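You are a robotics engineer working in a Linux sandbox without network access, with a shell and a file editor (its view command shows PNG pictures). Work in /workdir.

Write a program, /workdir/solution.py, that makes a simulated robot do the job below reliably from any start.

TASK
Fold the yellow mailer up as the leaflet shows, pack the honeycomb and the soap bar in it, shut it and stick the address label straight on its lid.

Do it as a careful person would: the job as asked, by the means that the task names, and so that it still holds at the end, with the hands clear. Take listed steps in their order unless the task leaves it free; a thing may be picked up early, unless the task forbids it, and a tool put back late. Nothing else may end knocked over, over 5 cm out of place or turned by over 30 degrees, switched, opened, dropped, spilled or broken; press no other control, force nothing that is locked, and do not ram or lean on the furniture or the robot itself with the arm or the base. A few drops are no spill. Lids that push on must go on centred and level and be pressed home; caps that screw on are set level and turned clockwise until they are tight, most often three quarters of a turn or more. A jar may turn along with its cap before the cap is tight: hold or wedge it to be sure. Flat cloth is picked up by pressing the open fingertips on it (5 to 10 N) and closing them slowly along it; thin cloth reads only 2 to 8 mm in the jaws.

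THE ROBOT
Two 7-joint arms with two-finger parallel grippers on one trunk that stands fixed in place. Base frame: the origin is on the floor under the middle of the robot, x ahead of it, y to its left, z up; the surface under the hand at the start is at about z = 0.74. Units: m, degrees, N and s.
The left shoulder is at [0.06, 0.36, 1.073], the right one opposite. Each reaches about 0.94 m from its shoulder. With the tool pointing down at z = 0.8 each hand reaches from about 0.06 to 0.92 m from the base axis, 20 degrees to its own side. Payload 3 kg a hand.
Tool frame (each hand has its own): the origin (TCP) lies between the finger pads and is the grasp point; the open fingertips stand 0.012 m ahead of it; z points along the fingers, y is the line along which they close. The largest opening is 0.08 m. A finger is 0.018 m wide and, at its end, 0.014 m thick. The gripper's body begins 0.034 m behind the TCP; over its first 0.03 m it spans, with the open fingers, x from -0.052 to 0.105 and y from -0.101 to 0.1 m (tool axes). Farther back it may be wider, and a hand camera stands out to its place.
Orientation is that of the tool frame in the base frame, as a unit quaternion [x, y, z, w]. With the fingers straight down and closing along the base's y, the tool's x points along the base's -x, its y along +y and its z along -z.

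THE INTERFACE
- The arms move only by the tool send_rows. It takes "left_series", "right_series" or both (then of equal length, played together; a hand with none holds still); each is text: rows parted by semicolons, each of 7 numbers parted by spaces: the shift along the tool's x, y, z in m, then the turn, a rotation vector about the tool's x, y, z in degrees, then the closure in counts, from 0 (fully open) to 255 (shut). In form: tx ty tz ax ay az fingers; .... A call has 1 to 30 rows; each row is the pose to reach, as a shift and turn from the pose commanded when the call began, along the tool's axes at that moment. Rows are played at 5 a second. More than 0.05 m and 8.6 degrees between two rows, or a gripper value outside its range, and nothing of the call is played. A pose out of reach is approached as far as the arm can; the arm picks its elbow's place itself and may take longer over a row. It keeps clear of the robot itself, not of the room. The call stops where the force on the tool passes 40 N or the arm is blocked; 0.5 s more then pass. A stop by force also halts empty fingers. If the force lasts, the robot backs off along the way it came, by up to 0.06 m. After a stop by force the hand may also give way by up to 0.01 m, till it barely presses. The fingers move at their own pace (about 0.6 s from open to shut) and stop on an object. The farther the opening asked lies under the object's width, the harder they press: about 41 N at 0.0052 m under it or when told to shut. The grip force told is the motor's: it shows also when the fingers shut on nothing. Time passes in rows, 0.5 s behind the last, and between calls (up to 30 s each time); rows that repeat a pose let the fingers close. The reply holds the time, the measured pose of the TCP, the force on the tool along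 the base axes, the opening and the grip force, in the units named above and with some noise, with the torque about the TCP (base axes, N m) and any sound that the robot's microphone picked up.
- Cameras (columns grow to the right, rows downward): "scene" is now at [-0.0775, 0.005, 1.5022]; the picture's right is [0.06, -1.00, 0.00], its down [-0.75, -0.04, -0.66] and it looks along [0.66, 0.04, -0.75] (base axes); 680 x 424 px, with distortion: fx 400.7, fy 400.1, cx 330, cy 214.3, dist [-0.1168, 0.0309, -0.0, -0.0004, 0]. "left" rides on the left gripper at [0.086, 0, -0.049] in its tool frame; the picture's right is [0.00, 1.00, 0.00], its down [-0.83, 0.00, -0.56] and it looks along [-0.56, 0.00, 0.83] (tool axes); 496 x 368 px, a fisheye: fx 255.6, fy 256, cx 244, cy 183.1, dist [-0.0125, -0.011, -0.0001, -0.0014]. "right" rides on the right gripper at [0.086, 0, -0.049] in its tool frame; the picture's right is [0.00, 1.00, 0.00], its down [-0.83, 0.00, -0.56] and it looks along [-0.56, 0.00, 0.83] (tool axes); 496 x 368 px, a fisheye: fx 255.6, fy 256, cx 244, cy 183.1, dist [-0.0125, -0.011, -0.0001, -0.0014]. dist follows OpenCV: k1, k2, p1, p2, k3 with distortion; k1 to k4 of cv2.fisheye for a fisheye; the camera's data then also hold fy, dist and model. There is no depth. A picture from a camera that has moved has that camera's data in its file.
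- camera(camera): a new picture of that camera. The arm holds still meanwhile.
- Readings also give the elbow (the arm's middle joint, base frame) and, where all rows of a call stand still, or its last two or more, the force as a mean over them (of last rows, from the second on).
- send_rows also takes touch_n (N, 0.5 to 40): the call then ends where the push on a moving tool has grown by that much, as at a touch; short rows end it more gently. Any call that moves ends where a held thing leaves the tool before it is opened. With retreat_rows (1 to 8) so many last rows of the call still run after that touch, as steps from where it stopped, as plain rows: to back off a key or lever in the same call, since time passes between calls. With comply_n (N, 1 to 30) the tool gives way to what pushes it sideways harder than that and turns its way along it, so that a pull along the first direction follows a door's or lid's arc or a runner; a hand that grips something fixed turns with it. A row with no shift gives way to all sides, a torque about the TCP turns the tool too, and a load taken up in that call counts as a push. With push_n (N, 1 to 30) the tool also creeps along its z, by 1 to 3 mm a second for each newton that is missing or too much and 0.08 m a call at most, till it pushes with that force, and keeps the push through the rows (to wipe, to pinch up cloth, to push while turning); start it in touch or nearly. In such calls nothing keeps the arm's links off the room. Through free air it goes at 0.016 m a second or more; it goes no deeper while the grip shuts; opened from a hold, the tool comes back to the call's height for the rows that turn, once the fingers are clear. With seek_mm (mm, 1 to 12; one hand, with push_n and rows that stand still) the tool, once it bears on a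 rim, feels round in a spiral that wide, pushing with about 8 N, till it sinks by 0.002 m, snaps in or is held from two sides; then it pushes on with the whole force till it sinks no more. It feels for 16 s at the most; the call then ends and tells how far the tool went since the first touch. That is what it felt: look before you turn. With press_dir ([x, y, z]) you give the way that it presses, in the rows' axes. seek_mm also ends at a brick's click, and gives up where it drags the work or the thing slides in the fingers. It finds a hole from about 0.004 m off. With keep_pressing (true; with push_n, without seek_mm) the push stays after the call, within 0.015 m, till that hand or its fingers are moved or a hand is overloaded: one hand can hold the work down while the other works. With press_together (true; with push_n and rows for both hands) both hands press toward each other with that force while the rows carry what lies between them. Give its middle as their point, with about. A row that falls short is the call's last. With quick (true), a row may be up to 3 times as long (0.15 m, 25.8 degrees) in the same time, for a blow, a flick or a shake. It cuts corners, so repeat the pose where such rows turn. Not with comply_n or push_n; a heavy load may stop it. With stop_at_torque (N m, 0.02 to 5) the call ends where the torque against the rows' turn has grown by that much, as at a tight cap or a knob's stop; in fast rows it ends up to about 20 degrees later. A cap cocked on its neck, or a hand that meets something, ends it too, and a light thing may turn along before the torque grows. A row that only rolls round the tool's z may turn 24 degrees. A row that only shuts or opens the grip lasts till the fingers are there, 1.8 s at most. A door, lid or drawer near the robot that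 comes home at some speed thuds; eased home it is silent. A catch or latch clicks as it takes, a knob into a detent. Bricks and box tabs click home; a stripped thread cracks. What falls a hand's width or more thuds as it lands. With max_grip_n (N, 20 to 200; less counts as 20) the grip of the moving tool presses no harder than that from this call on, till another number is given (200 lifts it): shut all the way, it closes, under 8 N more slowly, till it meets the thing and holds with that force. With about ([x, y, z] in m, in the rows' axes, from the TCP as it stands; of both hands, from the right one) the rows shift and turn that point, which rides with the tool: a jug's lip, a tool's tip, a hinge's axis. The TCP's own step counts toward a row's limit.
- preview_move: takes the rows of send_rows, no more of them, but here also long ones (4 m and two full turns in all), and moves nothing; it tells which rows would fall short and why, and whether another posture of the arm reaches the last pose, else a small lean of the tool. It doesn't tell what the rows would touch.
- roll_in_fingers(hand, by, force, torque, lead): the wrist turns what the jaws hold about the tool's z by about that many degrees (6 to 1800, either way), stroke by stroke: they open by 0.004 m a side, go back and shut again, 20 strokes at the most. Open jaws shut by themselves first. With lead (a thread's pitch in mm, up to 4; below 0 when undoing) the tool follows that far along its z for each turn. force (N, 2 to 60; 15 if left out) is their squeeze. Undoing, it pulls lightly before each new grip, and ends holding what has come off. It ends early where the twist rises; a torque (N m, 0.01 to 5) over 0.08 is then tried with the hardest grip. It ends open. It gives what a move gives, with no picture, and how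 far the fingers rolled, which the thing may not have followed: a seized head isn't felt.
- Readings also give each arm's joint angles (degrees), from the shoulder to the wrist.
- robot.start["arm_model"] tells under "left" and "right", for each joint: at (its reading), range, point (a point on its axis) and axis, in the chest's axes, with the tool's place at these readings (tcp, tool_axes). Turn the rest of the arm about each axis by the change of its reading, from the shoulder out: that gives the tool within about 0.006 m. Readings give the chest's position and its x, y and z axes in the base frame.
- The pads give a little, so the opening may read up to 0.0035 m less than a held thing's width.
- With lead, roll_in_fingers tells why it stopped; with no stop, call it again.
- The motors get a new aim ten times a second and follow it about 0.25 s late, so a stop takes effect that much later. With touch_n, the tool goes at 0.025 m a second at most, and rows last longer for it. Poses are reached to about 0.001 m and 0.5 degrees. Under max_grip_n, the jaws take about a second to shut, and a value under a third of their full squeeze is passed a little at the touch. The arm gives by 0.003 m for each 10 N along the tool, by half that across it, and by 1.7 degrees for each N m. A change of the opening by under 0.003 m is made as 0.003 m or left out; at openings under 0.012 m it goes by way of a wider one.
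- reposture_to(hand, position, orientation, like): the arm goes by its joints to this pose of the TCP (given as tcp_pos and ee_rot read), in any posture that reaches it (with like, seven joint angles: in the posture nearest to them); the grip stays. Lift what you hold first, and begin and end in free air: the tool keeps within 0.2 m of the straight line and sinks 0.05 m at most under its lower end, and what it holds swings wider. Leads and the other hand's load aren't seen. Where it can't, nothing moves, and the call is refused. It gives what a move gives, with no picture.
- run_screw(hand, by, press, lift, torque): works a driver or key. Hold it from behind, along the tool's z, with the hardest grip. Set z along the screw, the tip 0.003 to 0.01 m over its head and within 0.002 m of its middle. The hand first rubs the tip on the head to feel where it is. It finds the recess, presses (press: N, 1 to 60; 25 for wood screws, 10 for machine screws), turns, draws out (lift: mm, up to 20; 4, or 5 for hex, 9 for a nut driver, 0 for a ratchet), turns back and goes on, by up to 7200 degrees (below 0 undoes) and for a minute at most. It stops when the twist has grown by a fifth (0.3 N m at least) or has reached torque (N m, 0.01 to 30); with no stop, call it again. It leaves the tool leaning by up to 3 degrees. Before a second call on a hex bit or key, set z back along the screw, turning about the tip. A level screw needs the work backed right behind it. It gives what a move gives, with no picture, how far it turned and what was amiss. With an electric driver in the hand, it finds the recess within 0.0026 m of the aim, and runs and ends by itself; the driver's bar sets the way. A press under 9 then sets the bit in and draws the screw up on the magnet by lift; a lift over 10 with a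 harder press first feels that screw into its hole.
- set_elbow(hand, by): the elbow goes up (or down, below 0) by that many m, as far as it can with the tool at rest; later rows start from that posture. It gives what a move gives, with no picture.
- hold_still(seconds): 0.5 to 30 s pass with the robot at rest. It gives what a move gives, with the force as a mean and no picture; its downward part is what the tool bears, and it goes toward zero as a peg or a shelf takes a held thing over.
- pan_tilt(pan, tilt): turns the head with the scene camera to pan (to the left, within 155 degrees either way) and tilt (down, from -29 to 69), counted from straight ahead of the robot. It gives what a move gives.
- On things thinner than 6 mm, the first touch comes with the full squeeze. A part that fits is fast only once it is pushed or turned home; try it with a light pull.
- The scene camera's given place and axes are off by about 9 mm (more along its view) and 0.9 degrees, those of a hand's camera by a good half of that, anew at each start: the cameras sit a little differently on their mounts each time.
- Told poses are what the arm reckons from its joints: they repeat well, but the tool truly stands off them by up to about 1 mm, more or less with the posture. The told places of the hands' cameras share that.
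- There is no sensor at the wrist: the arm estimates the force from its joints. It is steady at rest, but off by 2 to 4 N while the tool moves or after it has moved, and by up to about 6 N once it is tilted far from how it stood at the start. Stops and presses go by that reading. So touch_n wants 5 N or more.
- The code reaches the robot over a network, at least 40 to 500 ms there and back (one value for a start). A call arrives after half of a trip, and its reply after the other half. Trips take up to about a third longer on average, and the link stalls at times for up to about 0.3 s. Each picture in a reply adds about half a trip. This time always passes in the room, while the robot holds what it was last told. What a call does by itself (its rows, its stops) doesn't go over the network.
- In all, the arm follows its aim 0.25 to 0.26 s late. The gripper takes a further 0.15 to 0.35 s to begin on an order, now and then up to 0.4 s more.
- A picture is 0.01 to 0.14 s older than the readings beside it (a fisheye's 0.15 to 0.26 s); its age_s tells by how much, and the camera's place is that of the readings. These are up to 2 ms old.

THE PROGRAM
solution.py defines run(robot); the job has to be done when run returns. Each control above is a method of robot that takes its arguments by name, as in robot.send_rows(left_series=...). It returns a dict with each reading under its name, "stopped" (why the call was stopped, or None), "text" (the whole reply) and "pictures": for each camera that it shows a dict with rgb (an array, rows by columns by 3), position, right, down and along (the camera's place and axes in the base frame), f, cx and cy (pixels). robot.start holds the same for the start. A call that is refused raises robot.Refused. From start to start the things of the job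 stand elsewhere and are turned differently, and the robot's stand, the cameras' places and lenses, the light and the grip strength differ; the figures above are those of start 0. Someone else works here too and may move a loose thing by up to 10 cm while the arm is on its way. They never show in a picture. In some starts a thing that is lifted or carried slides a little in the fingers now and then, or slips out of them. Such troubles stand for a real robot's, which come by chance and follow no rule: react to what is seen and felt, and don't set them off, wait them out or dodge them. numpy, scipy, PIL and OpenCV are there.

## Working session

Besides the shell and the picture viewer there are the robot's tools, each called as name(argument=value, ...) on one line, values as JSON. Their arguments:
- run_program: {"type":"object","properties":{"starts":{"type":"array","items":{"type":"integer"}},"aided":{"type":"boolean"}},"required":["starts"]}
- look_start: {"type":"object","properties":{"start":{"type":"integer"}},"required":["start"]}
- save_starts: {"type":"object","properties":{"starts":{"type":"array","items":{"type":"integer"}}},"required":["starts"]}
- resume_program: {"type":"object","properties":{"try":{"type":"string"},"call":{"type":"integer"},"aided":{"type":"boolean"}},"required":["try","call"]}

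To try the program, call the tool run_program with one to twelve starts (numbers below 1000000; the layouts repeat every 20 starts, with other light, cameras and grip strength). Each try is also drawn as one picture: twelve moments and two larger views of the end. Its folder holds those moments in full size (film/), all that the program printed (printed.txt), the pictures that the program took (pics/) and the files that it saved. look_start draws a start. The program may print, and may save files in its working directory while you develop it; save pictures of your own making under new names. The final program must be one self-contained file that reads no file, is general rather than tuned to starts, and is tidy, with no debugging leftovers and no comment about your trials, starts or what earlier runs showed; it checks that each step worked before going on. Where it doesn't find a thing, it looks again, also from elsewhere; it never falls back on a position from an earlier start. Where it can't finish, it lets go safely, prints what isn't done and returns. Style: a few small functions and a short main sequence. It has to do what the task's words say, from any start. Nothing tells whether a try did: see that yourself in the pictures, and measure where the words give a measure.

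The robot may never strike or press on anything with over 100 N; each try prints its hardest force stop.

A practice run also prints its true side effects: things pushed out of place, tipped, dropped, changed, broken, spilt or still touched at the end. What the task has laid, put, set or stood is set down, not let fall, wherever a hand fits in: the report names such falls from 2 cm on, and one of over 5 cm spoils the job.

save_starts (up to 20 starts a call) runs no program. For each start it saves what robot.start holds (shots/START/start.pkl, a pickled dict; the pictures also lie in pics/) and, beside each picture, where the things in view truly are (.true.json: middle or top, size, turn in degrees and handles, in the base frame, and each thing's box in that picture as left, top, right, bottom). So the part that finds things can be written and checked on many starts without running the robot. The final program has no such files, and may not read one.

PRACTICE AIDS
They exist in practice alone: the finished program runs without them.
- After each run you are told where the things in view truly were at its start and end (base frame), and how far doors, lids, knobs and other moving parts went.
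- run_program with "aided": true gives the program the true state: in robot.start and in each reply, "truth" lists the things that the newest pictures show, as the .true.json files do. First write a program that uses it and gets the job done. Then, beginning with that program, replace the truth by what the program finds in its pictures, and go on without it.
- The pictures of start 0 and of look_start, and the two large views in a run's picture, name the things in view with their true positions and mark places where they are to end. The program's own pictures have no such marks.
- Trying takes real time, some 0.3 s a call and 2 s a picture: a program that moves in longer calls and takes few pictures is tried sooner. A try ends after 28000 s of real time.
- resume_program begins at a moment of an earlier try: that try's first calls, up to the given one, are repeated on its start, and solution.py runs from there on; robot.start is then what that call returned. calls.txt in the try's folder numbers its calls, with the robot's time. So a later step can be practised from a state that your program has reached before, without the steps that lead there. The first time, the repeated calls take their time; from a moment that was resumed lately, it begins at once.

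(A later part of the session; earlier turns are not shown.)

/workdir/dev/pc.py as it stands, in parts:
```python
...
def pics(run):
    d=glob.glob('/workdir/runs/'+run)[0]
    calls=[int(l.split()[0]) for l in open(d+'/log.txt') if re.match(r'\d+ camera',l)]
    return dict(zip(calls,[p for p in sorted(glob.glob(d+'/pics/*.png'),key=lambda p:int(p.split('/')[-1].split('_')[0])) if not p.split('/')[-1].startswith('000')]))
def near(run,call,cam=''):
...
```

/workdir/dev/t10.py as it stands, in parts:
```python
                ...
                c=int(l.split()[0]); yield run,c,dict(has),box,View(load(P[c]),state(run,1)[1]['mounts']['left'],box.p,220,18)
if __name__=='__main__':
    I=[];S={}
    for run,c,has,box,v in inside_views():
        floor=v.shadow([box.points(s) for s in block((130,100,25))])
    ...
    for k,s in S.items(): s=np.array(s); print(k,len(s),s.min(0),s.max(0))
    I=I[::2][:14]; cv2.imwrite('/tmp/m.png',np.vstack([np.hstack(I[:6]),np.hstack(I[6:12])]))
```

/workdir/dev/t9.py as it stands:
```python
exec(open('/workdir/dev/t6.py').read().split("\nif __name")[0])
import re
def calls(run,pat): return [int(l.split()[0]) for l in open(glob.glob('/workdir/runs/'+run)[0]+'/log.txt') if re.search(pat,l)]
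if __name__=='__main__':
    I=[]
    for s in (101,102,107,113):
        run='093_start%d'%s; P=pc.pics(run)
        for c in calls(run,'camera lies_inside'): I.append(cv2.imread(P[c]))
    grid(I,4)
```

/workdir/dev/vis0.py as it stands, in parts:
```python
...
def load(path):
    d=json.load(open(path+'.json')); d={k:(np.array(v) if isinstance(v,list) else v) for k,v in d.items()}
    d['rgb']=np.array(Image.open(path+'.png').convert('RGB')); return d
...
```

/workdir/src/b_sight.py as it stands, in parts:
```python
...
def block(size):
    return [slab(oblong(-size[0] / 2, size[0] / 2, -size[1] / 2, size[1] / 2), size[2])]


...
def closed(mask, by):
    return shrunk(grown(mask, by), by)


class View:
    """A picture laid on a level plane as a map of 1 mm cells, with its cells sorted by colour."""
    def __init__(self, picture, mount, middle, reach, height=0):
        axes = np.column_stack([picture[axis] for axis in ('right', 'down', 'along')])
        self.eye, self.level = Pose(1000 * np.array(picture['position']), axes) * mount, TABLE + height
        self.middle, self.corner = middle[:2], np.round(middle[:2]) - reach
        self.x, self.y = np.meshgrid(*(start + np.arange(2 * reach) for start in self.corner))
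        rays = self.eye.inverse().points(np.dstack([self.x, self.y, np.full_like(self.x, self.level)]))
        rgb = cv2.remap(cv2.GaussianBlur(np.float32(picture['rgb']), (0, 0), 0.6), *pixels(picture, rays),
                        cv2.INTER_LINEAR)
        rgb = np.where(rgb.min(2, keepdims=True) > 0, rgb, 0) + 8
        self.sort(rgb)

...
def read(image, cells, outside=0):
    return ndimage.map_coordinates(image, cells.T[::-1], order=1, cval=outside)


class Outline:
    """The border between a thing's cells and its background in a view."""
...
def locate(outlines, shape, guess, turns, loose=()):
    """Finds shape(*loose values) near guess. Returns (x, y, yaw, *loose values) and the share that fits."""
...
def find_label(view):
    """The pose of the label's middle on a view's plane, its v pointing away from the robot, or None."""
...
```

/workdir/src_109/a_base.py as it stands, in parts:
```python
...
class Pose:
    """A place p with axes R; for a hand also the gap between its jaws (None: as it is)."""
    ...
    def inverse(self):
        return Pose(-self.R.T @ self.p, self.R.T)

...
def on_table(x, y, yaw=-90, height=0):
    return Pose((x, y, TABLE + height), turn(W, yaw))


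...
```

run_program(starts=[1006,1015,1009,1011,1003,1016,1005,1012,1014,1017])

```text
start 1006: the program ran to its end; ended at 1598 s after 965 calls; force stops 0; side effects: none; picture: runs/109_start1006/film.png
truly, at the start (base frame, m): yellow mailer middle [0.392, 0.085, 0.741], turned -111.0 degrees; honeycomb middle [0.376, 0.402, 0.75], turned -145.0 degrees; yellow mailer inside top [0.396, 0.084, 0.743], turned -111.0 degrees; soap bar middle [0.63, 0.426, 0.749], turned -105.0 degrees; address label middle [0.326, -0.258, 0.815], turned -63.0 degrees; yellow mailer tuck flap middle [0.646, -0.013, 0.741], turned to -0.0 degrees (shut 90.0, open 0.0); yellow mailer left inner wall middle [0.46, 0.262, 0.741], turned to 0.0 degrees (shut 90.0, open 0.0); yellow mailer lid middle [0.564, 0.019, 0.741], turned to -0.0 degrees (shut 90.0, open 0.0); yellow mailer left wall top middle [0.448, 0.23, 0.741], turned to 0.0 degrees (shut 90.0, open 0.0); yellow mailer right lid wing middle [0.529, -0.075, 0.741], turned to 0.0 degrees (shut 90.0, open 0.0); leaflet middle [0.839, 0.087, 0.873], turned -92.0 degrees; yellow mailer left lid wing middle [0.601, 0.112, 0.741], turned to 0.0 degrees (shut 90.0, open 0.0); yellow mailer left outer wall middle [0.435, 0.197, 0.741], turned to 0.0 degrees (shut 90.0, open 0.0); yellow mailer left front ear middle [0.347, 0.223, 0.741], turned to -0.0 degrees (shut 90.0, open 0.0); yellow mailer back wall middle [0.479, 0.052, 0.741], turned to -0.0 degrees (shut 90.0, open 0.0); yellow mailer right back ear middle [0.437, -0.053, 0.741], turned to 0.0 degrees (shut 90.0, open 0.0)
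truly, at the end (base frame, m): address label middle [0.522, 0.091, 0.804], turned -91.0 degrees; label feeder middle [0.355, -0.243, 0.777], turned -63.0 degrees; yellow mailer left wall top middle [0.521, 0.196, 0.805], turned to 88.6 degrees (shut 90.0, open 0.0)
truly, parts that move: yellow mailer tuck flap turns from 90 (shut) to 0 (open) degrees: -0 at the start, -1.7 to 119 on the way, 88.9 at the end; yellow mailer left inner wall turns from 90 (shut) to 0 (open) degrees: 0 at the start, 0 to 113.1 on the way, 90.7 at the end; yellow mailer lid turns from 90 (shut) to 0 (open) degrees: -0 at the start, -36.5 to 91.5 on the way, 91.5 at the end; yellow mailer left wall top turns from 90 (shut) to 0 (open) degrees: 0 at the start, -0.1 to 89.6 on the way, 88.6 at the end; yellow mailer right lid wing turns from 90 (shut) to 0 (open) degrees: 0 at the start, 0 to 155.5 on the way, 91.2 at the end; yellow mailer left lid wing turns from 90 (shut) to 0 (open) degrees: 0 at the start, 0 to 162.2 on the way, 95.4 at the end; yellow mailer left outer wall turns from 90 (shut) to 0 (open) degrees: 0 at the start, 0 to 90.4 on the way, 89.6 at the end; yellow mailer left front ear turns from 90 (shut) to 0 (open) degrees: -0 at the start, -0 to 147.9 on the way, 89.5 at the end

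start 1015: the program ran to its end; ended at 1462 s after 979 calls; force stops 0; side effects: none; picture: runs/109_start1015/film.png
truly, at the start (base frame, m): yellow mailer middle [0.547, 0.021, 0.741], turned 46.0 degrees; honeycomb middle [0.574, 0.313, 0.75], turned 70.0 degrees; yellow mailer inside top [0.544, 0.024, 0.743], turned 46.0 degrees; soap bar middle [0.447, 0.342, 0.749], turned 77.0 degrees; address label middle [0.531, -0.333, 0.815], turned -59.0 degrees; yellow mailer left front ear middle [0.534, -0.123, 0.741], turned to -0.0 degrees (shut 90.0, open 0.0); yellow mailer left outer wall middle [0.463, -0.064, 0.741], turned to 0.0 degrees (shut 90.0, open 0.0); yellow mailer left wall top middle [0.439, -0.089, 0.741], turned to 0.0 degrees (shut 90.0, open 0.0); yellow mailer left inner wall middle [0.415, -0.114, 0.741], turned to 0.0 degrees (shut 90.0, open 0.0); yellow mailer front wall middle [0.613, -0.044, 0.741], turned to 0.0 degrees (shut 90.0, open 0.0); label feeder middle [0.56, -0.316, 0.777], turned -59.0 degrees; yellow mailer left back ear middle [0.403, 0.005, 0.741], turned to 0.0 degrees (shut 90.0, open 0.0); yellow mailer back wall middle [0.481, 0.086, 0.741], turned to -0.0 degrees (shut 90.0, open 0.0); yellow mailer right front ear middle [0.691, 0.037, 0.741], turned to -0.0 degrees (shut 90.0, open 0.0); yellow mailer right lid wing middle [0.485, 0.223, 0.741], turned to 0.0 degrees (shut 90.0, open 0.0); yellow mailer right outer wall middle [0.631, 0.107, 0.741], turned to 0.0 degrees (shut 90.0, open 0.0)
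truly, at the end (base frame, m): address label middle [0.564, 0.026, 0.804], turned -90.0 degrees; label feeder middle [0.559, -0.316, 0.777], turned -59.0 degrees
truly, parts that move: yellow mailer left front ear turns from 90 (shut) to 0 (open) degrees: -0 at the start, -0 to 149.1 on the way, 89.5 at the end; yellow mailer left outer wall turns from 90 (shut) to 0 (open) degrees: 0 at the start, -0.1 to 90.4 on the way, 89.6 at the end; yellow mailer left wall top turns from 90 (shut) to 0 (open) degrees: 0 at the start, 0 to 90.1 on the way, 88.6 at the end; yellow mailer left inner wall turns from 90 (shut) to 0 (open) degrees: 0 at the start, 0 to 113.8 on the way, 90.8 at the end; yellow mailer front wall turns from 90 (shut) to 0 (open) degrees: 0 at the start, -20.9 to 111.4 on the way, 89.4 at the end; yellow mailer left back ear turns from 90 (shut) to 0 (open) degrees: 0 at the start, 0 to 155.7 on the way, 89.5 at the end; yellow mailer back wall turns from 90 (shut) to 0 (open) degrees: -0 at the start, -0 to 135.3 on the way, 90.7 at the end; yellow mailer right front ear turns from 90 (shut) to 0 (open) degrees: -0 at the start, -3.6 to 151.2 on the way, 89.5 at the end

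start 1009: the program ran to its end; ended at 1565 s after 935 calls; force stops 0; side effects: none; picture: runs/109_start1009/film.png
truly, at the start (base frame, m): yellow mailer middle [0.506, 0.064, 0.741], turned -55.0 degrees; honeycomb middle [0.423, 0.468, 0.75], turned 50.0 degrees; yellow mailer inside top [0.509, 0.067, 0.743], turned -55.0 degrees; soap bar middle [0.63, 0.487, 0.749], turned 77.0 degrees; address label middle [0.436, -0.268, 0.815], turned -119.0 degrees; yellow mailer left inner wall middle [0.396, 0.219, 0.741], turned to 0.0 degrees (shut 90.0, open 0.0); yellow mailer front wall middle [0.43, 0.011, 0.741], turned to 0.0 degrees (shut 90.0, open 0.0); yellow mailer left wall top middle [0.416, 0.191, 0.741], turned to 0.0 degrees (shut 90.0, open 0.0); yellow mailer left back ear middle [0.516, 0.209, 0.741], turned to 0.0 degrees (shut 90.0, open 0.0); yellow mailer right front ear middle [0.496, -0.08, 0.741], turned to -0.0 degrees (shut 90.0, open 0.0); yellow mailer left lid wing middle [0.599, 0.254, 0.741], turned to 0.0 degrees (shut 90.0, open 0.0); yellow mailer left outer wall middle [0.436, 0.162, 0.741], turned to 0.0 degrees (shut 90.0, open 0.0); yellow mailer left front ear middle [0.366, 0.103, 0.741], turned to -0.0 degrees (shut 90.0, open 0.0); yellow mailer right outer wall middle [0.575, -0.033, 0.741], turned to 0.0 degrees (shut 90.0, open 0.0); label feeder middle [0.465, -0.284, 0.777], turned -119.0 degrees; yellow mailer right wall top middle [0.596, -0.062, 0.741], turned to 0.0 degrees (shut 90.0, open 0.0)
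truly, at the end (base frame, m): address label middle [0.563, 0.064, 0.804], turned -90.0 degrees; label feeder middle [0.465, -0.284, 0.777], turned -119.0 degrees
truly, parts that move: yellow mailer left inner wall turns from 90 (shut) to 0 (open) degrees: 0 at the start, 0 to 112 on the way, 89.4 at the end; yellow mailer front wall turns from 90 (shut) to 0 (open) degrees: 0 at the start, -21 to 111.9 on the way, 89.4 at the end; yellow mailer left wall top turns from 90 (shut) to 0 (open) degrees: 0 at the start, 0 to 90.3 on the way, 89.9 at the end; yellow mailer left back ear turns from 90 (shut) to 0 (open) degrees: 0 at the start, 0 to 158.6 on the way, 89.5 at the end; yellow mailer right front ear turns from 90 (shut) to 0 (open) degrees: -0 at the start, -4.1 to 161.6 on the way, 89.5 at the end; yellow mailer left lid wing turns from 90 (shut) to 0 (open) degrees: 0 at the start, 0 to 155.6 on the way, 92 at the end; yellow mailer left outer wall turns from 90 (shut) to 0 (open) degrees: 0 at the start, -0.1 to 90.4 on the way, 89.6 at the end; yellow mailer left front ear turns from 90 (shut) to 0 (open) degrees: -0 at the start, -0 to 142.8 on the way, 89.5 at the end

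start 1011: the program ran to its end; ended at 1637 s after 943 calls; force stops 0; side effects: none; picture: runs/109_start1011/film.png
truly, at the start (base frame, m): yellow mailer middle [0.507, 0.092, 0.741], turned -42.0 degrees; honeycomb middle [0.316, 0.401, 0.75], turned 178.0 degrees; yellow mailer inside top [0.51, 0.095, 0.743], turned -42.0 degrees; soap bar middle [0.449, 0.346, 0.749], turned -120.0 degrees; address label middle [0.332, -0.375, 0.815], turned -108.0 degrees; yellow mailer right inner wall middle [0.647, -0.034, 0.741], turned to 0.0 degrees (shut 90.0, open 0.0); yellow mailer left back ear middle [0.485, 0.236, 0.741], turned to 0.0 degrees (shut 90.0, open 0.0); leaflet middle [0.838, 0.002, 0.873], turned -93.0 degrees; yellow mailer right wall top middle [0.622, -0.011, 0.741], turned to 0.0 degrees (shut 90.0, open 0.0); yellow mailer left lid wing middle [0.556, 0.297, 0.741], turned to 0.0 degrees (shut 90.0, open 0.0); yellow mailer left inner wall middle [0.366, 0.219, 0.741], turned to 0.0 degrees (shut 90.0, open 0.0); yellow mailer right front ear middle [0.529, -0.051, 0.741], turned to -0.0 degrees (shut 90.0, open 0.0); yellow mailer left wall top middle [0.392, 0.196, 0.741], turned to 0.0 degrees (shut 90.0, open 0.0); yellow mailer right outer wall middle [0.596, 0.012, 0.741], turned to 0.0 degrees (shut 90.0, open 0.0); yellow mailer left outer wall middle [0.418, 0.173, 0.741], turned to 0.0 degrees (shut 90.0, open 0.0); yellow mailer back wall middle [0.569, 0.162, 0.741], turned to -0.0 degrees (shut 90.0, open 0.0)
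truly, at the end (base frame, m): address label middle [0.525, -0.017, 0.804], turned -89.0 degrees; label feeder middle [0.363, -0.385, 0.777], turned -108.0 degrees
truly, parts that move: yellow mailer right inner wall turns from 90 (shut) to 0 (open) degrees: 0 at the start, 0 to 109.6 on the way, 90.6 at the end; yellow mailer left back ear turns from 90 (shut) to 0 (open) degrees: 0 at the start, 0 to 156.9 on the way, 89.6 at the end; yellow mailer right wall top turns from 90 (shut) to 0 (open) degrees: 0 at the start, 0 to 99.2 on the way, 88.7 at the end; yellow mailer left lid wing turns from 90 (shut) to 0 (open) degrees: 0 at the start, 0 to 159.2 on the way, 93.8 at the end; yellow mailer left inner wall turns from 90 (shut) to 0 (open) degrees: 0 at the start, 0 to 112.5 on the way, 90.7 at the end; yellow mailer right front ear turns from 90 (shut) to 0 (open) degrees: -0 at the start, -3.4 to 154.9 on the way, 89.5 at the end; yellow mailer left wall top turns from 90 (shut) to 0 (open) degrees: 0 at the start, 0 to 89.7 on the way, 88.6 at the end; yellow mailer right outer wall turns from 90 (shut) to 0 (open) degrees: 0 at the start, -0.1 to 90.4 on the way, 89.6 at the end

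start 1003: the program ran to its end; ended at 1725 s after 984 calls; force stops 0; side effects: none; picture: runs/109_start1003/film.png
truly, at the start (base frame, m): yellow mailer middle [0.463, 0.006, 0.741], turned 155.0 degrees; honeycomb middle [0.333, 0.35, 0.75], turned -176.0 degrees; yellow mailer inside top [0.461, 0.002, 0.743], turned 155.0 degrees; soap bar middle [0.503, 0.334, 0.749], turned 92.0 degrees; address label middle [0.457, -0.348, 0.815], turned -68.0 degrees; yellow mailer left inner wall middle [0.635, -0.073, 0.741], turned to 0.0 degrees (shut 90.0, open 0.0); yellow mailer left wall top middle [0.604, -0.059, 0.741], turned to 0.0 degrees (shut 90.0, open 0.0); yellow mailer left back ear middle [0.527, -0.124, 0.741], turned to 0.0 degrees (shut 90.0, open 0.0); yellow mailer left outer wall middle [0.572, -0.044, 0.741], turned to 0.0 degrees (shut 90.0, open 0.0); yellow mailer left lid wing middle [0.476, -0.205, 0.741], turned to 0.0 degrees (shut 90.0, open 0.0); label feeder middle [0.488, -0.335, 0.777], turned -68.0 degrees; yellow mailer left front ear middle [0.604, 0.042, 0.741], turned to -0.0 degrees (shut 90.0, open 0.0); yellow mailer back wall middle [0.424, -0.079, 0.741], turned to -0.0 degrees (shut 90.0, open 0.0); yellow mailer lid middle [0.386, -0.161, 0.741], turned to -0.0 degrees (shut 90.0, open 0.0); leaflet middle [0.833, 0.088, 0.873], turned -89.0 degrees; yellow mailer front wall middle [0.502, 0.09, 0.741], turned to 0.0 degrees (shut 90.0, open 0.0)
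truly, at the end (base frame, m): address label middle [0.51, 0.002, 0.805], turned -85.0 degrees; label feeder middle [0.488, -0.335, 0.777], turned -68.0 degrees
truly, parts that move: yellow mailer left inner wall turns from 90 (shut) to 0 (open) degrees: 0 at the start, 0 to 112.1 on the way, 90.1 at the end; yellow mailer left wall top turns from 90 (shut) to 0 (open) degrees: 0 at the start, 0 to 90 on the way, 89.3 at the end; yellow mailer left back ear turns from 90 (shut) to 0 (open) degrees: 0 at the start, 0 to 158.7 on the way, 89.5 at the end; yellow mailer left outer wall turns from 90 (shut) to 0 (open) degrees: 0 at the start, -0.1 to 90.4 on the way, 89.6 at the end; yellow mailer left lid wing turns from 90 (shut) to 0 (open) degrees: 0 at the start, 0 to 158.6 on the way, 93.9 at the end; yellow mailer left front ear turns from 90 (shut) to 0 (open) degrees: -0 at the start, -0 to 142.4 on the way, 89.5 at the end; yellow mailer back wall turns from 90 (shut) to 0 (open) degrees: -0 at the start, -0 to 135.5 on the way, 90.8 at the end; yellow mailer lid turns from 90 (shut) to 0 (open) degrees: -0 at the start, -39.8 to 91.2 on the way, 90.5 at the end

start 1016: the program ran to its end; ended at 1416 s after 939 calls; force stops 0; side effects: none; picture: runs/109_start1016/film.png
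truly, at the start (base frame, m): yellow mailer middle [0.399, -0.082, 0.741], turned -111.0 degrees; honeycomb middle [0.327, 0.207, 0.75], turned -165.0 degrees; yellow mailer inside top [0.403, -0.083, 0.743], turned -111.0 degrees; soap bar middle [0.456, 0.338, 0.749], turned 55.0 degrees; address label middle [0.454, -0.393, 0.815], turned -84.0 degrees; label feeder middle [0.487, -0.389, 0.777], turned -84.0 degrees; yellow mailer left inner wall middle [0.467, 0.095, 0.741], turned to 0.0 degrees (shut 90.0, open 0.0); yellow mailer right lid wing middle [0.537, -0.242, 0.741], turned to 0.0 degrees (shut 90.0, open 0.0); yellow mailer left wall top middle [0.455, 0.063, 0.741], turned to 0.0 degrees (shut 90.0, open 0.0); yellow mailer left back ear middle [0.525, -0.01, 0.741], turned to 0.0 degrees (shut 90.0, open 0.0); yellow mailer left outer wall middle [0.443, 0.03, 0.741], turned to 0.0 degrees (shut 90.0, open 0.0); yellow mailer tuck flap middle [0.654, -0.179, 0.741], turned to -0.0 degrees (shut 90.0, open 0.0); yellow mailer right back ear middle [0.445, -0.22, 0.741], turned to 0.0 degrees (shut 90.0, open 0.0); yellow mailer lid middle [0.572, -0.148, 0.741], turned to -0.0 degrees (shut 90.0, open 0.0); yellow mailer left lid wing middle [0.609, -0.055, 0.741], turned to 0.0 degrees (shut 90.0, open 0.0); yellow mailer left front ear middle [0.354, 0.056, 0.741], turned to -0.0 degrees (shut 90.0, open 0.0)
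truly, at the end (base frame, m): address label middle [0.514, -0.023, 0.804], turned -91.0 degrees; label feeder middle [0.487, -0.389, 0.777], turned -84.0 degrees
truly, parts that move: yellow mailer left inner wall turns from 90 (shut) to 0 (open) degrees: 0 at the start, 0 to 114.2 on the way, 91.4 at the end; yellow mailer right lid wing turns from 90 (shut) to 0 (open) degrees: 0 at the start, 0 to 158 on the way, 93.4 at the end; yellow mailer left wall top turns from 90 (shut) to 0 (open) degrees: 0 at the start, 0 to 89.5 on the way, 88 at the end; yellow mailer left back ear turns from 90 (shut) to 0 (open) degrees: 0 at the start, 0 to 155.3 on the way, 89.6 at the end; yellow mailer left outer wall turns from 90 (shut) to 0 (open) degrees: 0 at the start, 0 to 90.4 on the way, 89.6 at the end; yellow mailer tuck flap turns from 90 (shut) to 0 (open) degrees: -0 at the start, -1.4 to 120.7 on the way, 88.6 at the end; yellow mailer right back ear turns from 90 (shut) to 0 (open) degrees: 0 at the start, -0.1 to 155.8 on the way, 89.5 at the end; yellow mailer lid turns from 90 (shut) to 0 (open) degrees: -0 at the start, -38.6 to 91.5 on the way, 91.5 at the end

start 1005: the program ran to its end; ended at 1399 s after 940 calls; force stops 0; side effects: none; picture: runs/109_start1005/film.png
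truly, at the start (base frame, m): yellow mailer middle [0.534, -0.058, 0.741], turned -136.0 degrees; honeycomb middle [0.755, 0.262, 0.75], turned -26.0 degrees; yellow mailer inside top [0.537, -0.061, 0.743], turned -136.0 degrees; soap bar middle [0.651, 0.218, 0.749], turned 66.0 degrees; address label middle [0.639, -0.449, 0.815], turned -69.0 degrees; yellow mailer left front ear middle [0.551, 0.086, 0.741], turned to -0.0 degrees (shut 90.0, open 0.0); yellow mailer left inner wall middle [0.67, 0.074, 0.741], turned to 0.0 degrees (shut 90.0, open 0.0); yellow mailer left wall top middle [0.646, 0.05, 0.741], turned to 0.0 degrees (shut 90.0, open 0.0); yellow mailer left outer wall middle [0.621, 0.026, 0.741], turned to 0.0 degrees (shut 90.0, open 0.0); label feeder middle [0.67, -0.437, 0.777], turned -69.0 degrees; yellow mailer right lid wing middle [0.591, -0.261, 0.741], turned to 0.0 degrees (shut 90.0, open 0.0); yellow mailer right back ear middle [0.517, -0.202, 0.741], turned to 0.0 degrees (shut 90.0, open 0.0); yellow mailer front wall middle [0.47, 0.009, 0.741], turned to 0.0 degrees (shut 90.0, open 0.0); yellow mailer lid middle [0.663, -0.19, 0.741], turned to -0.0 degrees (shut 90.0, open 0.0); yellow mailer left back ear middle [0.679, -0.046, 0.741], turned to 0.0 degrees (shut 90.0, open 0.0); yellow mailer tuck flap middle [0.724, -0.253, 0.741], turned to -0.0 degrees (shut 90.0, open 0.0)
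truly, at the end (base frame, m): address label middle [0.56, -0.021, 0.804], turned -92.0 degrees; label feeder middle [0.67, -0.437, 0.777], turned -69.0 degrees
truly, parts that move: yellow mailer left front ear turns from 90 (shut) to 0 (open) degrees: -0 at the start, -0 to 153.1 on the way, 89.6 at the end; yellow mailer left inner wall turns from 90 (shut) to 0 (open) degrees: 0 at the start, 0 to 112.2 on the way, 90.4 at the end; yellow mailer left wall top turns from 90 (shut) to 0 (open) degrees: 0 at the start, 0 to 89.6 on the way, 89 at the end; yellow mailer left outer wall turns from 90 (shut) to 0 (open) degrees: 0 at the start, -0.1 to 90.4 on the way, 89.6 at the end; yellow mailer right lid wing turns from 90 (shut) to 0 (open) degrees: 0 at the start, 0 to 156.2 on the way, 92.1 at the end; yellow mailer right back ear turns from 90 (shut) to 0 (open) degrees: 0 at the start, 0 to 156.6 on the way, 89.5 at the end; yellow mailer front wall turns from 90 (shut) to 0 (open) degrees: 0 at the start, -19.1 to 110.4 on the way, 89.4 at the end; yellow mailer lid turns from 90 (shut) to 0 (open) degrees: -0 at the start, -38.1 to 91.5 on the way, 91.5 at the end

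start 1012: the program ran to its end; ended at 1431 s after 970 calls; force stops 0; side effects: none; picture: runs/109_start1012/film.png
truly, at the start (base frame, m): yellow mailer middle [0.579, 0.099, 0.741], turned -150.0 degrees; honeycomb middle [0.41, 0.276, 0.75], turned -122.0 degrees; yellow mailer inside top [0.581, 0.095, 0.743], turned -150.0 degrees; soap bar middle [0.629, 0.353, 0.749], turned 44.0 degrees; address label middle [0.474, -0.296, 0.815], turned -65.0 degrees; yellow mailer right back ear middle [0.528, -0.037, 0.741], turned to 0.0 degrees (shut 90.0, open 0.0); yellow mailer right inner wall middle [0.415, 0.004, 0.741], turned to 0.0 degrees (shut 90.0, open 0.0); yellow mailer right wall top middle [0.445, 0.021, 0.741], turned to 0.0 degrees (shut 90.0, open 0.0); yellow mailer right lid wing middle [0.585, -0.112, 0.741], turned to 0.0 degrees (shut 90.0, open 0.0); yellow mailer right outer wall middle [0.475, 0.039, 0.741], turned to 0.0 degrees (shut 90.0, open 0.0); label feeder middle [0.503, -0.282, 0.777], turned -65.0 degrees; yellow mailer back wall middle [0.626, 0.018, 0.741], turned to -0.0 degrees (shut 90.0, open 0.0); yellow mailer lid middle [0.672, -0.061, 0.741], turned to -0.0 degrees (shut 90.0, open 0.0); yellow mailer front wall middle [0.532, 0.179, 0.741], turned to 0.0 degrees (shut 90.0, open 0.0); yellow mailer right front ear middle [0.436, 0.122, 0.741], turned to -0.0 degrees (shut 90.0, open 0.0); yellow mailer left front ear middle [0.63, 0.235, 0.741], turned to -0.0 degrees (shut 90.0, open 0.0)
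truly, at the end (base frame, m): address label middle [0.556, 0.05, 0.804], turned -90.0 degrees; label feeder middle [0.503, -0.282, 0.777], turned -65.0 degrees
truly, parts that move: yellow mailer right back ear turns from 90 (shut) to 0 (open) degrees: 0 at the start, -0.1 to 155.7 on the way, 89.5 at the end; yellow mailer right inner wall turns from 90 (shut) to 0 (open) degrees: 0 at the start, 0 to 105.3 on the way, 89.7 at the end; yellow mailer right wall top turns from 90 (shut) to 0 (open) degrees: 0 at the start, 0 to 99.7 on the way, 89.6 at the end; yellow mailer right lid wing turns from 90 (shut) to 0 (open) degrees: 0 at the start, 0 to 161.5 on the way, 95.1 at the end; yellow mailer right outer wall turns from 90 (shut) to 0 (open) degrees: 0 at the start, -0.1 to 90.4 on the way, 89.6 at the end; yellow mailer back wall turns from 90 (shut) to 0 (open) degrees: -0 at the start, -0 to 134.4 on the way, 90.7 at the end; yellow mailer lid turns from 90 (shut) to 0 (open) degrees: -0 at the start, -36.9 to 91.5 on the way, 91.5 at the end; yellow mailer front wall turns from 90 (shut) to 0 (open) degrees: 0 at the start, -19.6 to 111.1 on the way, 89.4 at the end

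start 1014: the program ran to its end; ended at 1484 s after 1036 calls; force stops 0; side effects: none; picture: runs/109_start1014/film.png
truly, at the start (base frame, m): yellow mailer middle [0.63, 0.047, 0.741], turned 92.0 degrees; honeycomb middle [0.51, 0.215, 0.75], turned -154.0 degrees; yellow mailer inside top [0.626, 0.046, 0.743], turned 92.0 degrees; soap bar middle [0.847, 0.173, 0.749], turned -131.0 degrees; address label middle [0.473, -0.295, 0.815], turned -98.0 degrees; label feeder middle [0.506, -0.3, 0.777], turned -98.0 degrees; yellow mailer left back ear middle [0.542, -0.069, 0.741], turned to 0.0 degrees (shut 90.0, open 0.0); yellow mailer left inner wall middle [0.636, -0.143, 0.741], turned to 0.0 degrees (shut 90.0, open 0.0); yellow mailer left wall top middle [0.635, -0.108, 0.741], turned to 0.0 degrees (shut 90.0, open 0.0); yellow mailer left outer wall middle [0.634, -0.073, 0.741], turned to 0.0 degrees (shut 90.0, open 0.0); yellow mailer left lid wing middle [0.448, -0.059, 0.741], turned to 0.0 degrees (shut 90.0, open 0.0); yellow mailer right back ear middle [0.535, 0.156, 0.741], turned to 0.0 degrees (shut 90.0, open 0.0); yellow mailer right inner wall middle [0.624, 0.236, 0.741], turned to 0.0 degrees (shut 90.0, open 0.0); yellow mailer back wall middle [0.537, 0.044, 0.741], turned to -0.0 degrees (shut 90.0, open 0.0); yellow mailer right lid wing middle [0.442, 0.141, 0.741], turned to 0.0 degrees (shut 90.0, open 0.0); yellow mailer right wall top middle [0.625, 0.201, 0.741], turned to 0.0 degrees (shut 90.0, open 0.0)
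truly, at the end (base frame, m): address label middle [0.562, 0.021, 0.804], turned -90.0 degrees; label feeder middle [0.506, -0.3, 0.777], turned -98.0 degrees
truly, parts that move: yellow mailer left back ear turns from 90 (shut) to 0 (open) degrees: 0 at the start, 0 to 156.2 on the way, 89.5 at the end; yellow mailer left inner wall turns from 90 (shut) to 0 (open) degrees: 0 at the start, 0 to 111.5 on the way, 90.5 at the end; yellow mailer left wall top turns from 90 (shut) to 0 (open) degrees: 0 at the start, 0 to 89.8 on the way, 88.8 at the end; yellow mailer left outer wall turns from 90 (shut) to 0 (open) degrees: 0 at the start, 0 to 90.4 on the way, 89.6 at the end; yellow mailer left lid wing turns from 90 (shut) to 0 (open) degrees: 0 at the start, 0 to 160 on the way, 94.3 at the end; yellow mailer right back ear turns from 90 (shut) to 0 (open) degrees: 0 at the start, -0.2 to 157.1 on the way, 89.5 at the end; yellow mailer right inner wall turns from 90 (shut) to 0 (open) degrees: 0 at the start, 0 to 103.3 on the way, 89.5 at the end; yellow mailer back wall turns from 90 (shut) to 0 (open) degrees: -0 at the start, -0 to 136.3 on the way, 90.7 at the end

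start 1017: the program ran to its end; ended at 1531 s after 998 calls; force stops 0; side effects: none; picture: runs/109_start1017/film.png
truly, at the start (base frame, m): yellow mailer middle [0.504, -0.029, 0.741], turned 38.0 degrees; honeycomb middle [0.569, 0.301, 0.75], turned -143.0 degrees; yellow mailer inside top [0.501, -0.026, 0.743], turned 38.0 degrees; soap bar middle [0.764, 0.279, 0.749], turned 89.0 degrees; address label middle [0.499, -0.347, 0.815], turned -58.0 degrees; yellow mailer right lid wing middle [0.469, 0.179, 0.741], turned to 0.0 degrees (shut 90.0, open 0.0); label feeder middle [0.527, -0.329, 0.777], turned -58.0 degrees; yellow mailer front wall middle [0.561, -0.102, 0.741], turned to 0.0 degrees (shut 90.0, open 0.0); yellow mailer tuck flap middle [0.337, 0.186, 0.741], turned to -0.0 degrees (shut 90.0, open 0.0); yellow mailer right back ear middle [0.536, 0.112, 0.741], turned to 0.0 degrees (shut 90.0, open 0.0); yellow mailer lid middle [0.39, 0.116, 0.741], turned to 0.0 degrees (shut 90.0, open 0.0); yellow mailer right front ear middle [0.649, -0.032, 0.741], turned to -0.0 degrees (shut 90.0, open 0.0); yellow mailer left front ear middle [0.472, -0.171, 0.741], turned to -0.0 degrees (shut 90.0, open 0.0); yellow mailer back wall middle [0.447, 0.044, 0.741], turned to -0.0 degrees (shut 90.0, open 0.0); yellow mailer right outer wall middle [0.598, 0.045, 0.741], turned to -0.0 degrees (shut 90.0, open 0.0); yellow mailer right wall top middle [0.626, 0.066, 0.741], turned to 0.0 degrees (shut 90.0, open 0.0)
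truly, at the end (base frame, m): address label middle [0.56, 0.004, 0.804], turned -88.0 degrees; label feeder middle [0.527, -0.329, 0.777], turned -58.0 degrees
truly, parts that move: yellow mailer right lid wing turns from 90 (shut) to 0 (open) degrees: 0 at the start, 0 to 156.5 on the way, 91.9 at the end; yellow mailer front wall turns from 90 (shut) to 0 (open) degrees: 0 at the start, -21.4 to 111.4 on the way, 89.4 at the end; yellow mailer tuck flap turns from 90 (shut) to 0 (open) degrees: -0 at the start, -1.9 to 120.3 on the way, 88.5 at the end; yellow mailer right back ear turns from 90 (shut) to 0 (open) degrees: 0 at the start, -0.1 to 155.5 on the way, 89.5 at the end; yellow mailer lid turns from 90 (shut) to 0 (open) degrees: 0 at the start, -39.7 to 91.2 on the way, 91.2 at the end; yellow mailer right front ear turns from 90 (shut) to 0 (open) degrees: -0 at the start, -3.6 to 158.5 on the way, 89.5 at the end; yellow mailer left front ear turns from 90 (shut) to 0 (open) degrees: -0 at the start, -0 to 145.2 on the way, 89.5 at the end; yellow mailer back wall turns from 90 (shut) to 0 (open) degrees: -0 at the start, -0 to 135.9 on the way, 91 at the end
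```

```bash
cd /workdir; cat > dev/v1.py <<'E'
"""verify a batch from the program's own pictures: last inside view, last top view of the lid, label angle against the lid's edges"""
exec(open('/workdir/dev/t10.py').read().split("\nif __name__=='__main__':\n    I=[];S")[0])
A=[];B=[]
for d in sorted(glob.glob('/workdir/runs/%s_start*'%sys.argv[1])):
    P=sorted(glob.glob(d+'/pics/*.png'),key=lambda p:int(p.split('/')[-1].split('_')[0])); L=[p for p in P if cam(p)=='left']
    ins=[p for p in L if (lambda j:abs(j['position'][2]-0.951)<0.006 and j['along'][0]>0.5)(json.load(open(p[:-4]+'.json')))]
    a=cv2.imread(ins[-1])[60:260,135:355].copy(); cv2.putText(a,d.split('start')[1],(5,195),0,0.6,(255,255,255),2); A.append(a); out=[]
    for p in (L[-1],[p for p in P if cam(p)=='right'][-1]):
        pic=load(p); mid=1000*np.array(pic['position'][:2])+(-40,-266 if cam(p)=='left' else 266); v=View(pic,Pose(),mid,130,65); lab=find_label(v)
        top=ndimage.binary_fill_holes(closed(v.card|v.white,3)); lid,_=locate([Outline(v,top,v.table&~top)],lambda:block((180,126,65)),(*mid,-90),range(-12,13,3))
        r=on_table(*lid).inverse()*lab; out.append('(%.0f,%.0f) %.1f deg, box %.1f'%(*r.p[:2],r.yaw,lid[2]))
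    print(d.split('start')[1],out,repr(open(d+'/printed.txt').read()[:80])); B.append(np.uint8(np.clip(v.rgb[20:240,30:230,::-1].transpose(1,0,2)[::-1,::-1],0,255)))
while len(A)%5: A.append(A[0]*0);B.append(B[0]*0)
cv2.imwrite('/tmp/m.png',np.vstack([np.hstack(X[i:i+5]) for i in range(0,len(A),5) for X in (A,B)]))
E
python3 dev/v1.py 109
```

```text
1003 ['(12,7) -0.6 deg, box -85.0', '(11,1) 1.9 deg, box -85.4'] ''
1005 ['(16,1) -1.6 deg, box -90.9', '(15,2) 2.5 deg, box -91.5'] ''
1006 ['(20,-1) -2.4 deg, box -89.9', '(19,-1) 1.4 deg, box -91.9'] ''Traceback (most recent call last):
  File "/workdir/dev/v1.py", line 11, in <module>
    r=on_table(*lid).inverse()*lab; out.append('(%.0f,%.0f) %.1f deg, box %.1f'%(*r.p[:2],r.yaw,lid[2]))
      ~~~~~~~~~~~~~~~~~~~~~~~~^~~~
  File "<string>", line 65, in __mul__
AttributeError: 'NoneType' object has no attribute 'p'
```

View /tmp/m.png

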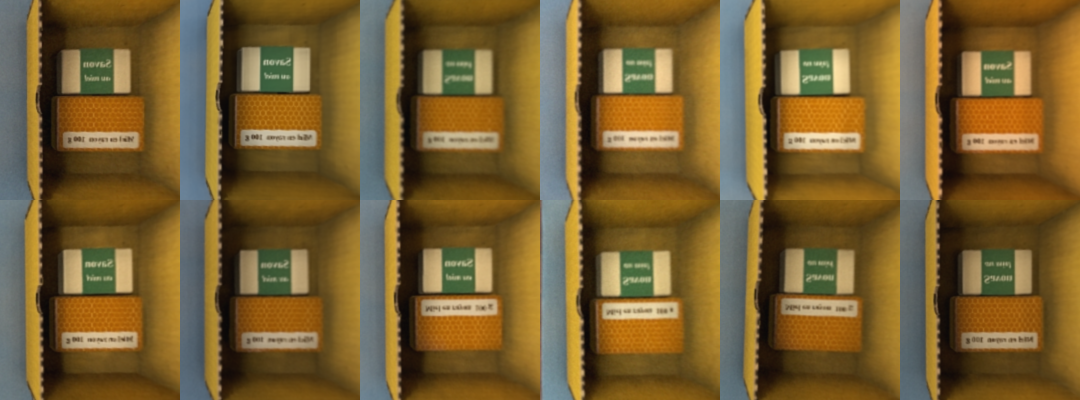

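```bash
cd /workdir && rm /tmp/m.png && sed -i "s/mid,130,65)/mid,180,65)/; s/v.rgb\[20:240,30:230/v.rgb[70:290,80:280/; s/^        r=on_table(\*lid)/        if not lab: out.append('no label, box %.1f'%lid[2]); continue\n        r=on_table(*lid)/" dev/v1.py && python3 dev/v1.py 109
```

```text
1003 ['(20,7) -1.1 deg, box -84.8', '(22,0) 2.2 deg, box -85.3'] ''
1005 ['(16,1) -1.6 deg, box -90.8', '(14,2) 2.5 deg, box -91.5'] ''
1006 ['(17,-1) -2.9 deg, box -89.5', '(23,1) 2.8 deg, box -93.3'] ''
1009 ['no label, box -90.4', '(20,-0) 0.1 deg, box -90.4'] ''
1011 ['no label, box -90.1', '(19,3) 3.1 deg, box -91.4'] ''
1012 ['(13,6) -0.3 deg, box -90.3', '(12,3) 2.9 deg, box -89.3'] ''
1014 ['no label, box -91.2', '(25,-3) -0.6 deg, box -91.5'] ''
1015 ['(14,3) -1.6 deg, box -89.6', '(13,2) 2.5 deg, box -90.0'] ''
1016 ['(12,-2) -0.8 deg, box -91.8', '(19,-2) 1.8 deg, box -91.9'] ''
1017 ['no label, box -87.7', '(24,-4) 2.8 deg, box -88.5'] ''
```

View /tmp/m.png

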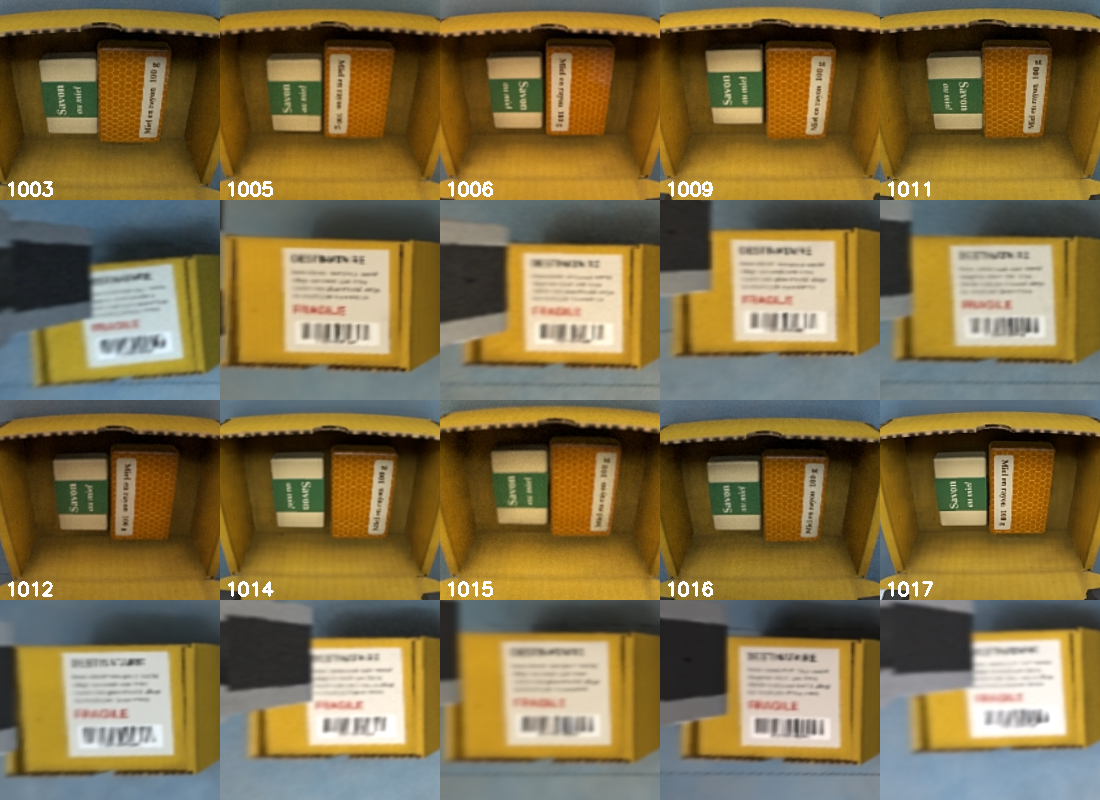

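```bash
cd /workdir; cut -d' ' -f4- runs/109_start10*/calls.txt | sort | uniq -c | sort -rn | head; python3 - <<'E'
import glob,json
for d in sorted(glob.glob('/workdir/runs/109_start*')):
    P=sorted(glob.glob(d+'/pics/*_left.json'),key=lambda p:int(p.split('/')[-1].split('_')[0])); s=[]
    for p in P:
        j=json.load(open(p)); x,y,z=j['position']
        if y>0.12 and 0.80<z<0.95 and j['along'][2]<-0.55: s.append('%s(%.0f,%.0f,%.0f)'%(p.split('/')[-1].split('_')[0],x*100,y*100,z*100))
    print(d[-4:],len(s),' '.join(s))
E
md5sum solution.py
```

```text
   5161 send_rows
   1574 set_elbow
   1467 hold_still
   1306 camera
    161 reposture_to
     10 preview_move
     10 pan_tilt
1003 8 078(27,34,94) 083(27,35,88) 105(50,42,91) 109(50,42,85) 755(49,42,91) 758(49,42,85) 801(37,42,91) 804(37,42,85)
1005 8 075(68,30,91) 078(68,30,85) 101(68,30,91) 105(68,30,85) 705(44,36,91) 709(44,36,85) 752(56,38,91) 755(56,38,85)
1006 8 075(65,51,91) 078(65,51,85) 104(46,46,88) 107(46,46,82) 735(33,51,91) 738(32,51,85) 781(44,51,91) 784(44,51,85)
1009 6 075(47,54,91) 078(48,53,85) 703(42,48,91) 706(42,48,85) 748(65,57,91) 751(65,57,85)
1011 8 076(26,40,94) 079(26,40,88) 101(49,42,91) 105(49,42,85) 711(48,38,91) 714(48,38,85) 758(36,38,91) 762(35,38,85)
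1012 10 074(69,42,91) 077(69,41,85) 101(46,35,91) 105(46,35,85) 125(42,29,91) 129(42,29,85) 738(34,47,91) 741(34,47,85) 784(45,48,91) 787(45,47,85)
1014 8 077(43,17,91) 081(43,18,85) 103(89,22,94) 106(89,22,88) 800(45,44,91) 803(45,45,85) 846(57,45,91) 849(56,45,85)
1015 8 072(47,42,91) 076(47,43,85) 099(60,39,91) 103(60,39,85) 741(57,44,91) 744(57,44,85) 787(45,44,91) 790(45,44,85)
1016 8 073(50,41,91) 077(50,41,85) 106(27,19,94) 109(27,19,88) 706(33,38,91) 710(33,38,85) 753(45,38,91) 756(44,38,85)
1017 8 074(63,36,91) 077(64,35,85) 102(77,36,91) 106(76,36,85) 758(45,43,91) 761(44,43,85) 807(57,43,91) 810(56,43,85)
9440da5573ee9dc4f8570faaadb137d7  solution.py
```

View /workdir/runs/109_start1003/film.png

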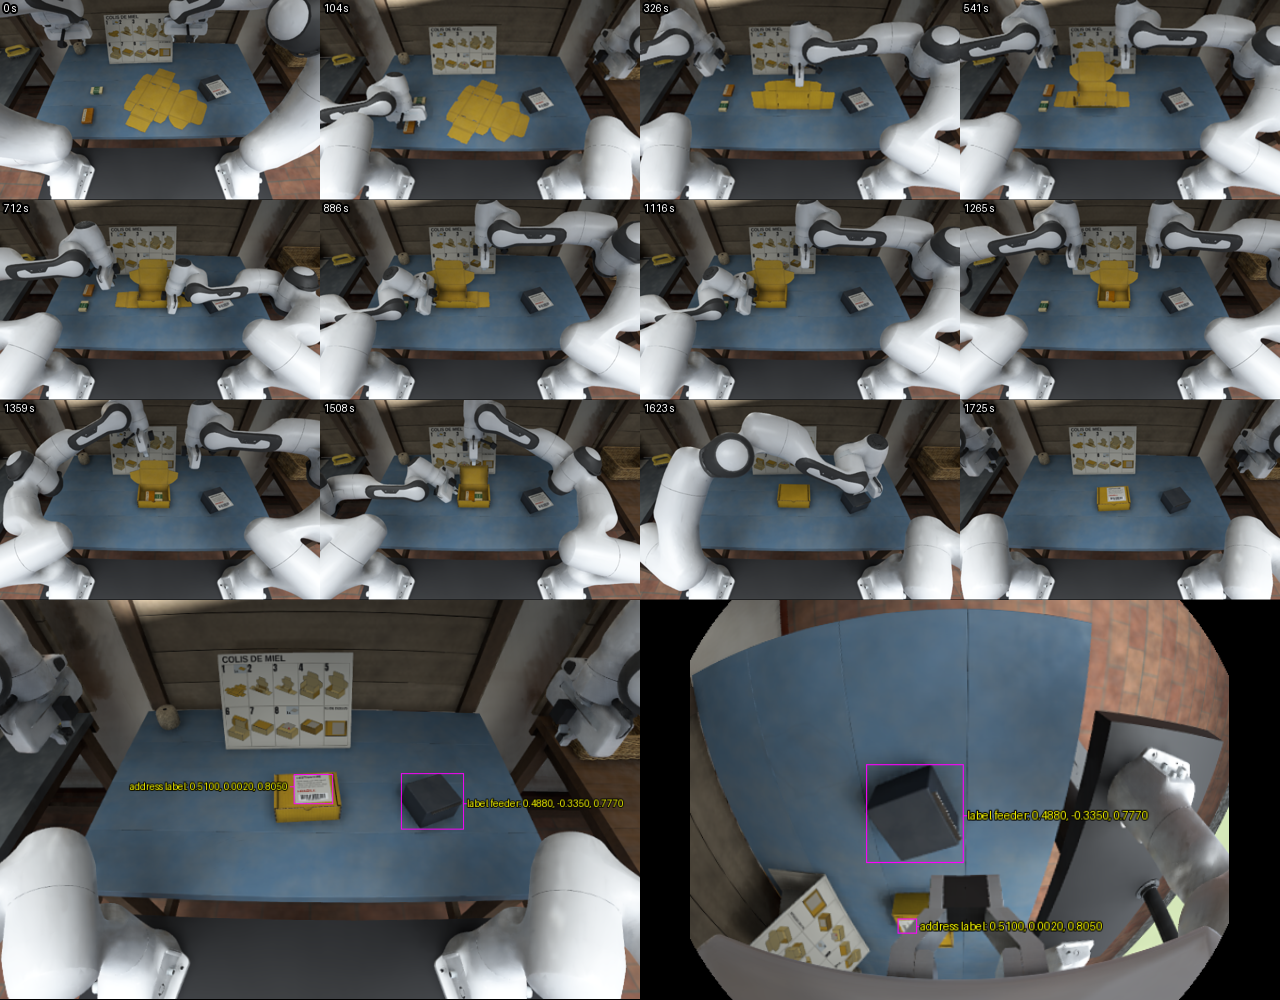

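```bash
cd /workdir && md5sum solution.py && wc -l solution.py && python3 -m py_compile solution.py && echo compiled; grep -nE "open\(|pickle|imwrite|\.save\(|truth|np\.load" solution.py; ls -d runs/109_*; for d in runs/109_*; do echo "$d: $(wc -c < $d/printed.txt) bytes printed"; done; ls runs | sort -n | tail -3
```

```text
9440da5573ee9dc4f8570faaadb137d7  solution.py
1444 solution.py
compiled
runs/109_start1003
runs/109_start1005
runs/109_start1006
runs/109_start1009
runs/109_start1011
runs/109_start1012
runs/109_start1014
runs/109_start1015
runs/109_start1016
runs/109_start1017
runs/109_start1003: 0 bytes printed
runs/109_start1005: 0 bytes printed
runs/109_start1006: 0 bytes printed
runs/109_start1009: 0 bytes printed
runs/109_start1011: 0 bytes printed
runs/109_start1012: 0 bytes printed
runs/109_start1014: 0 bytes printed
runs/109_start1015: 0 bytes printed
runs/109_start1016: 0 bytes printed
runs/109_start1017: 0 bytes printed
109_start1015
109_start1016
109_start1017
```

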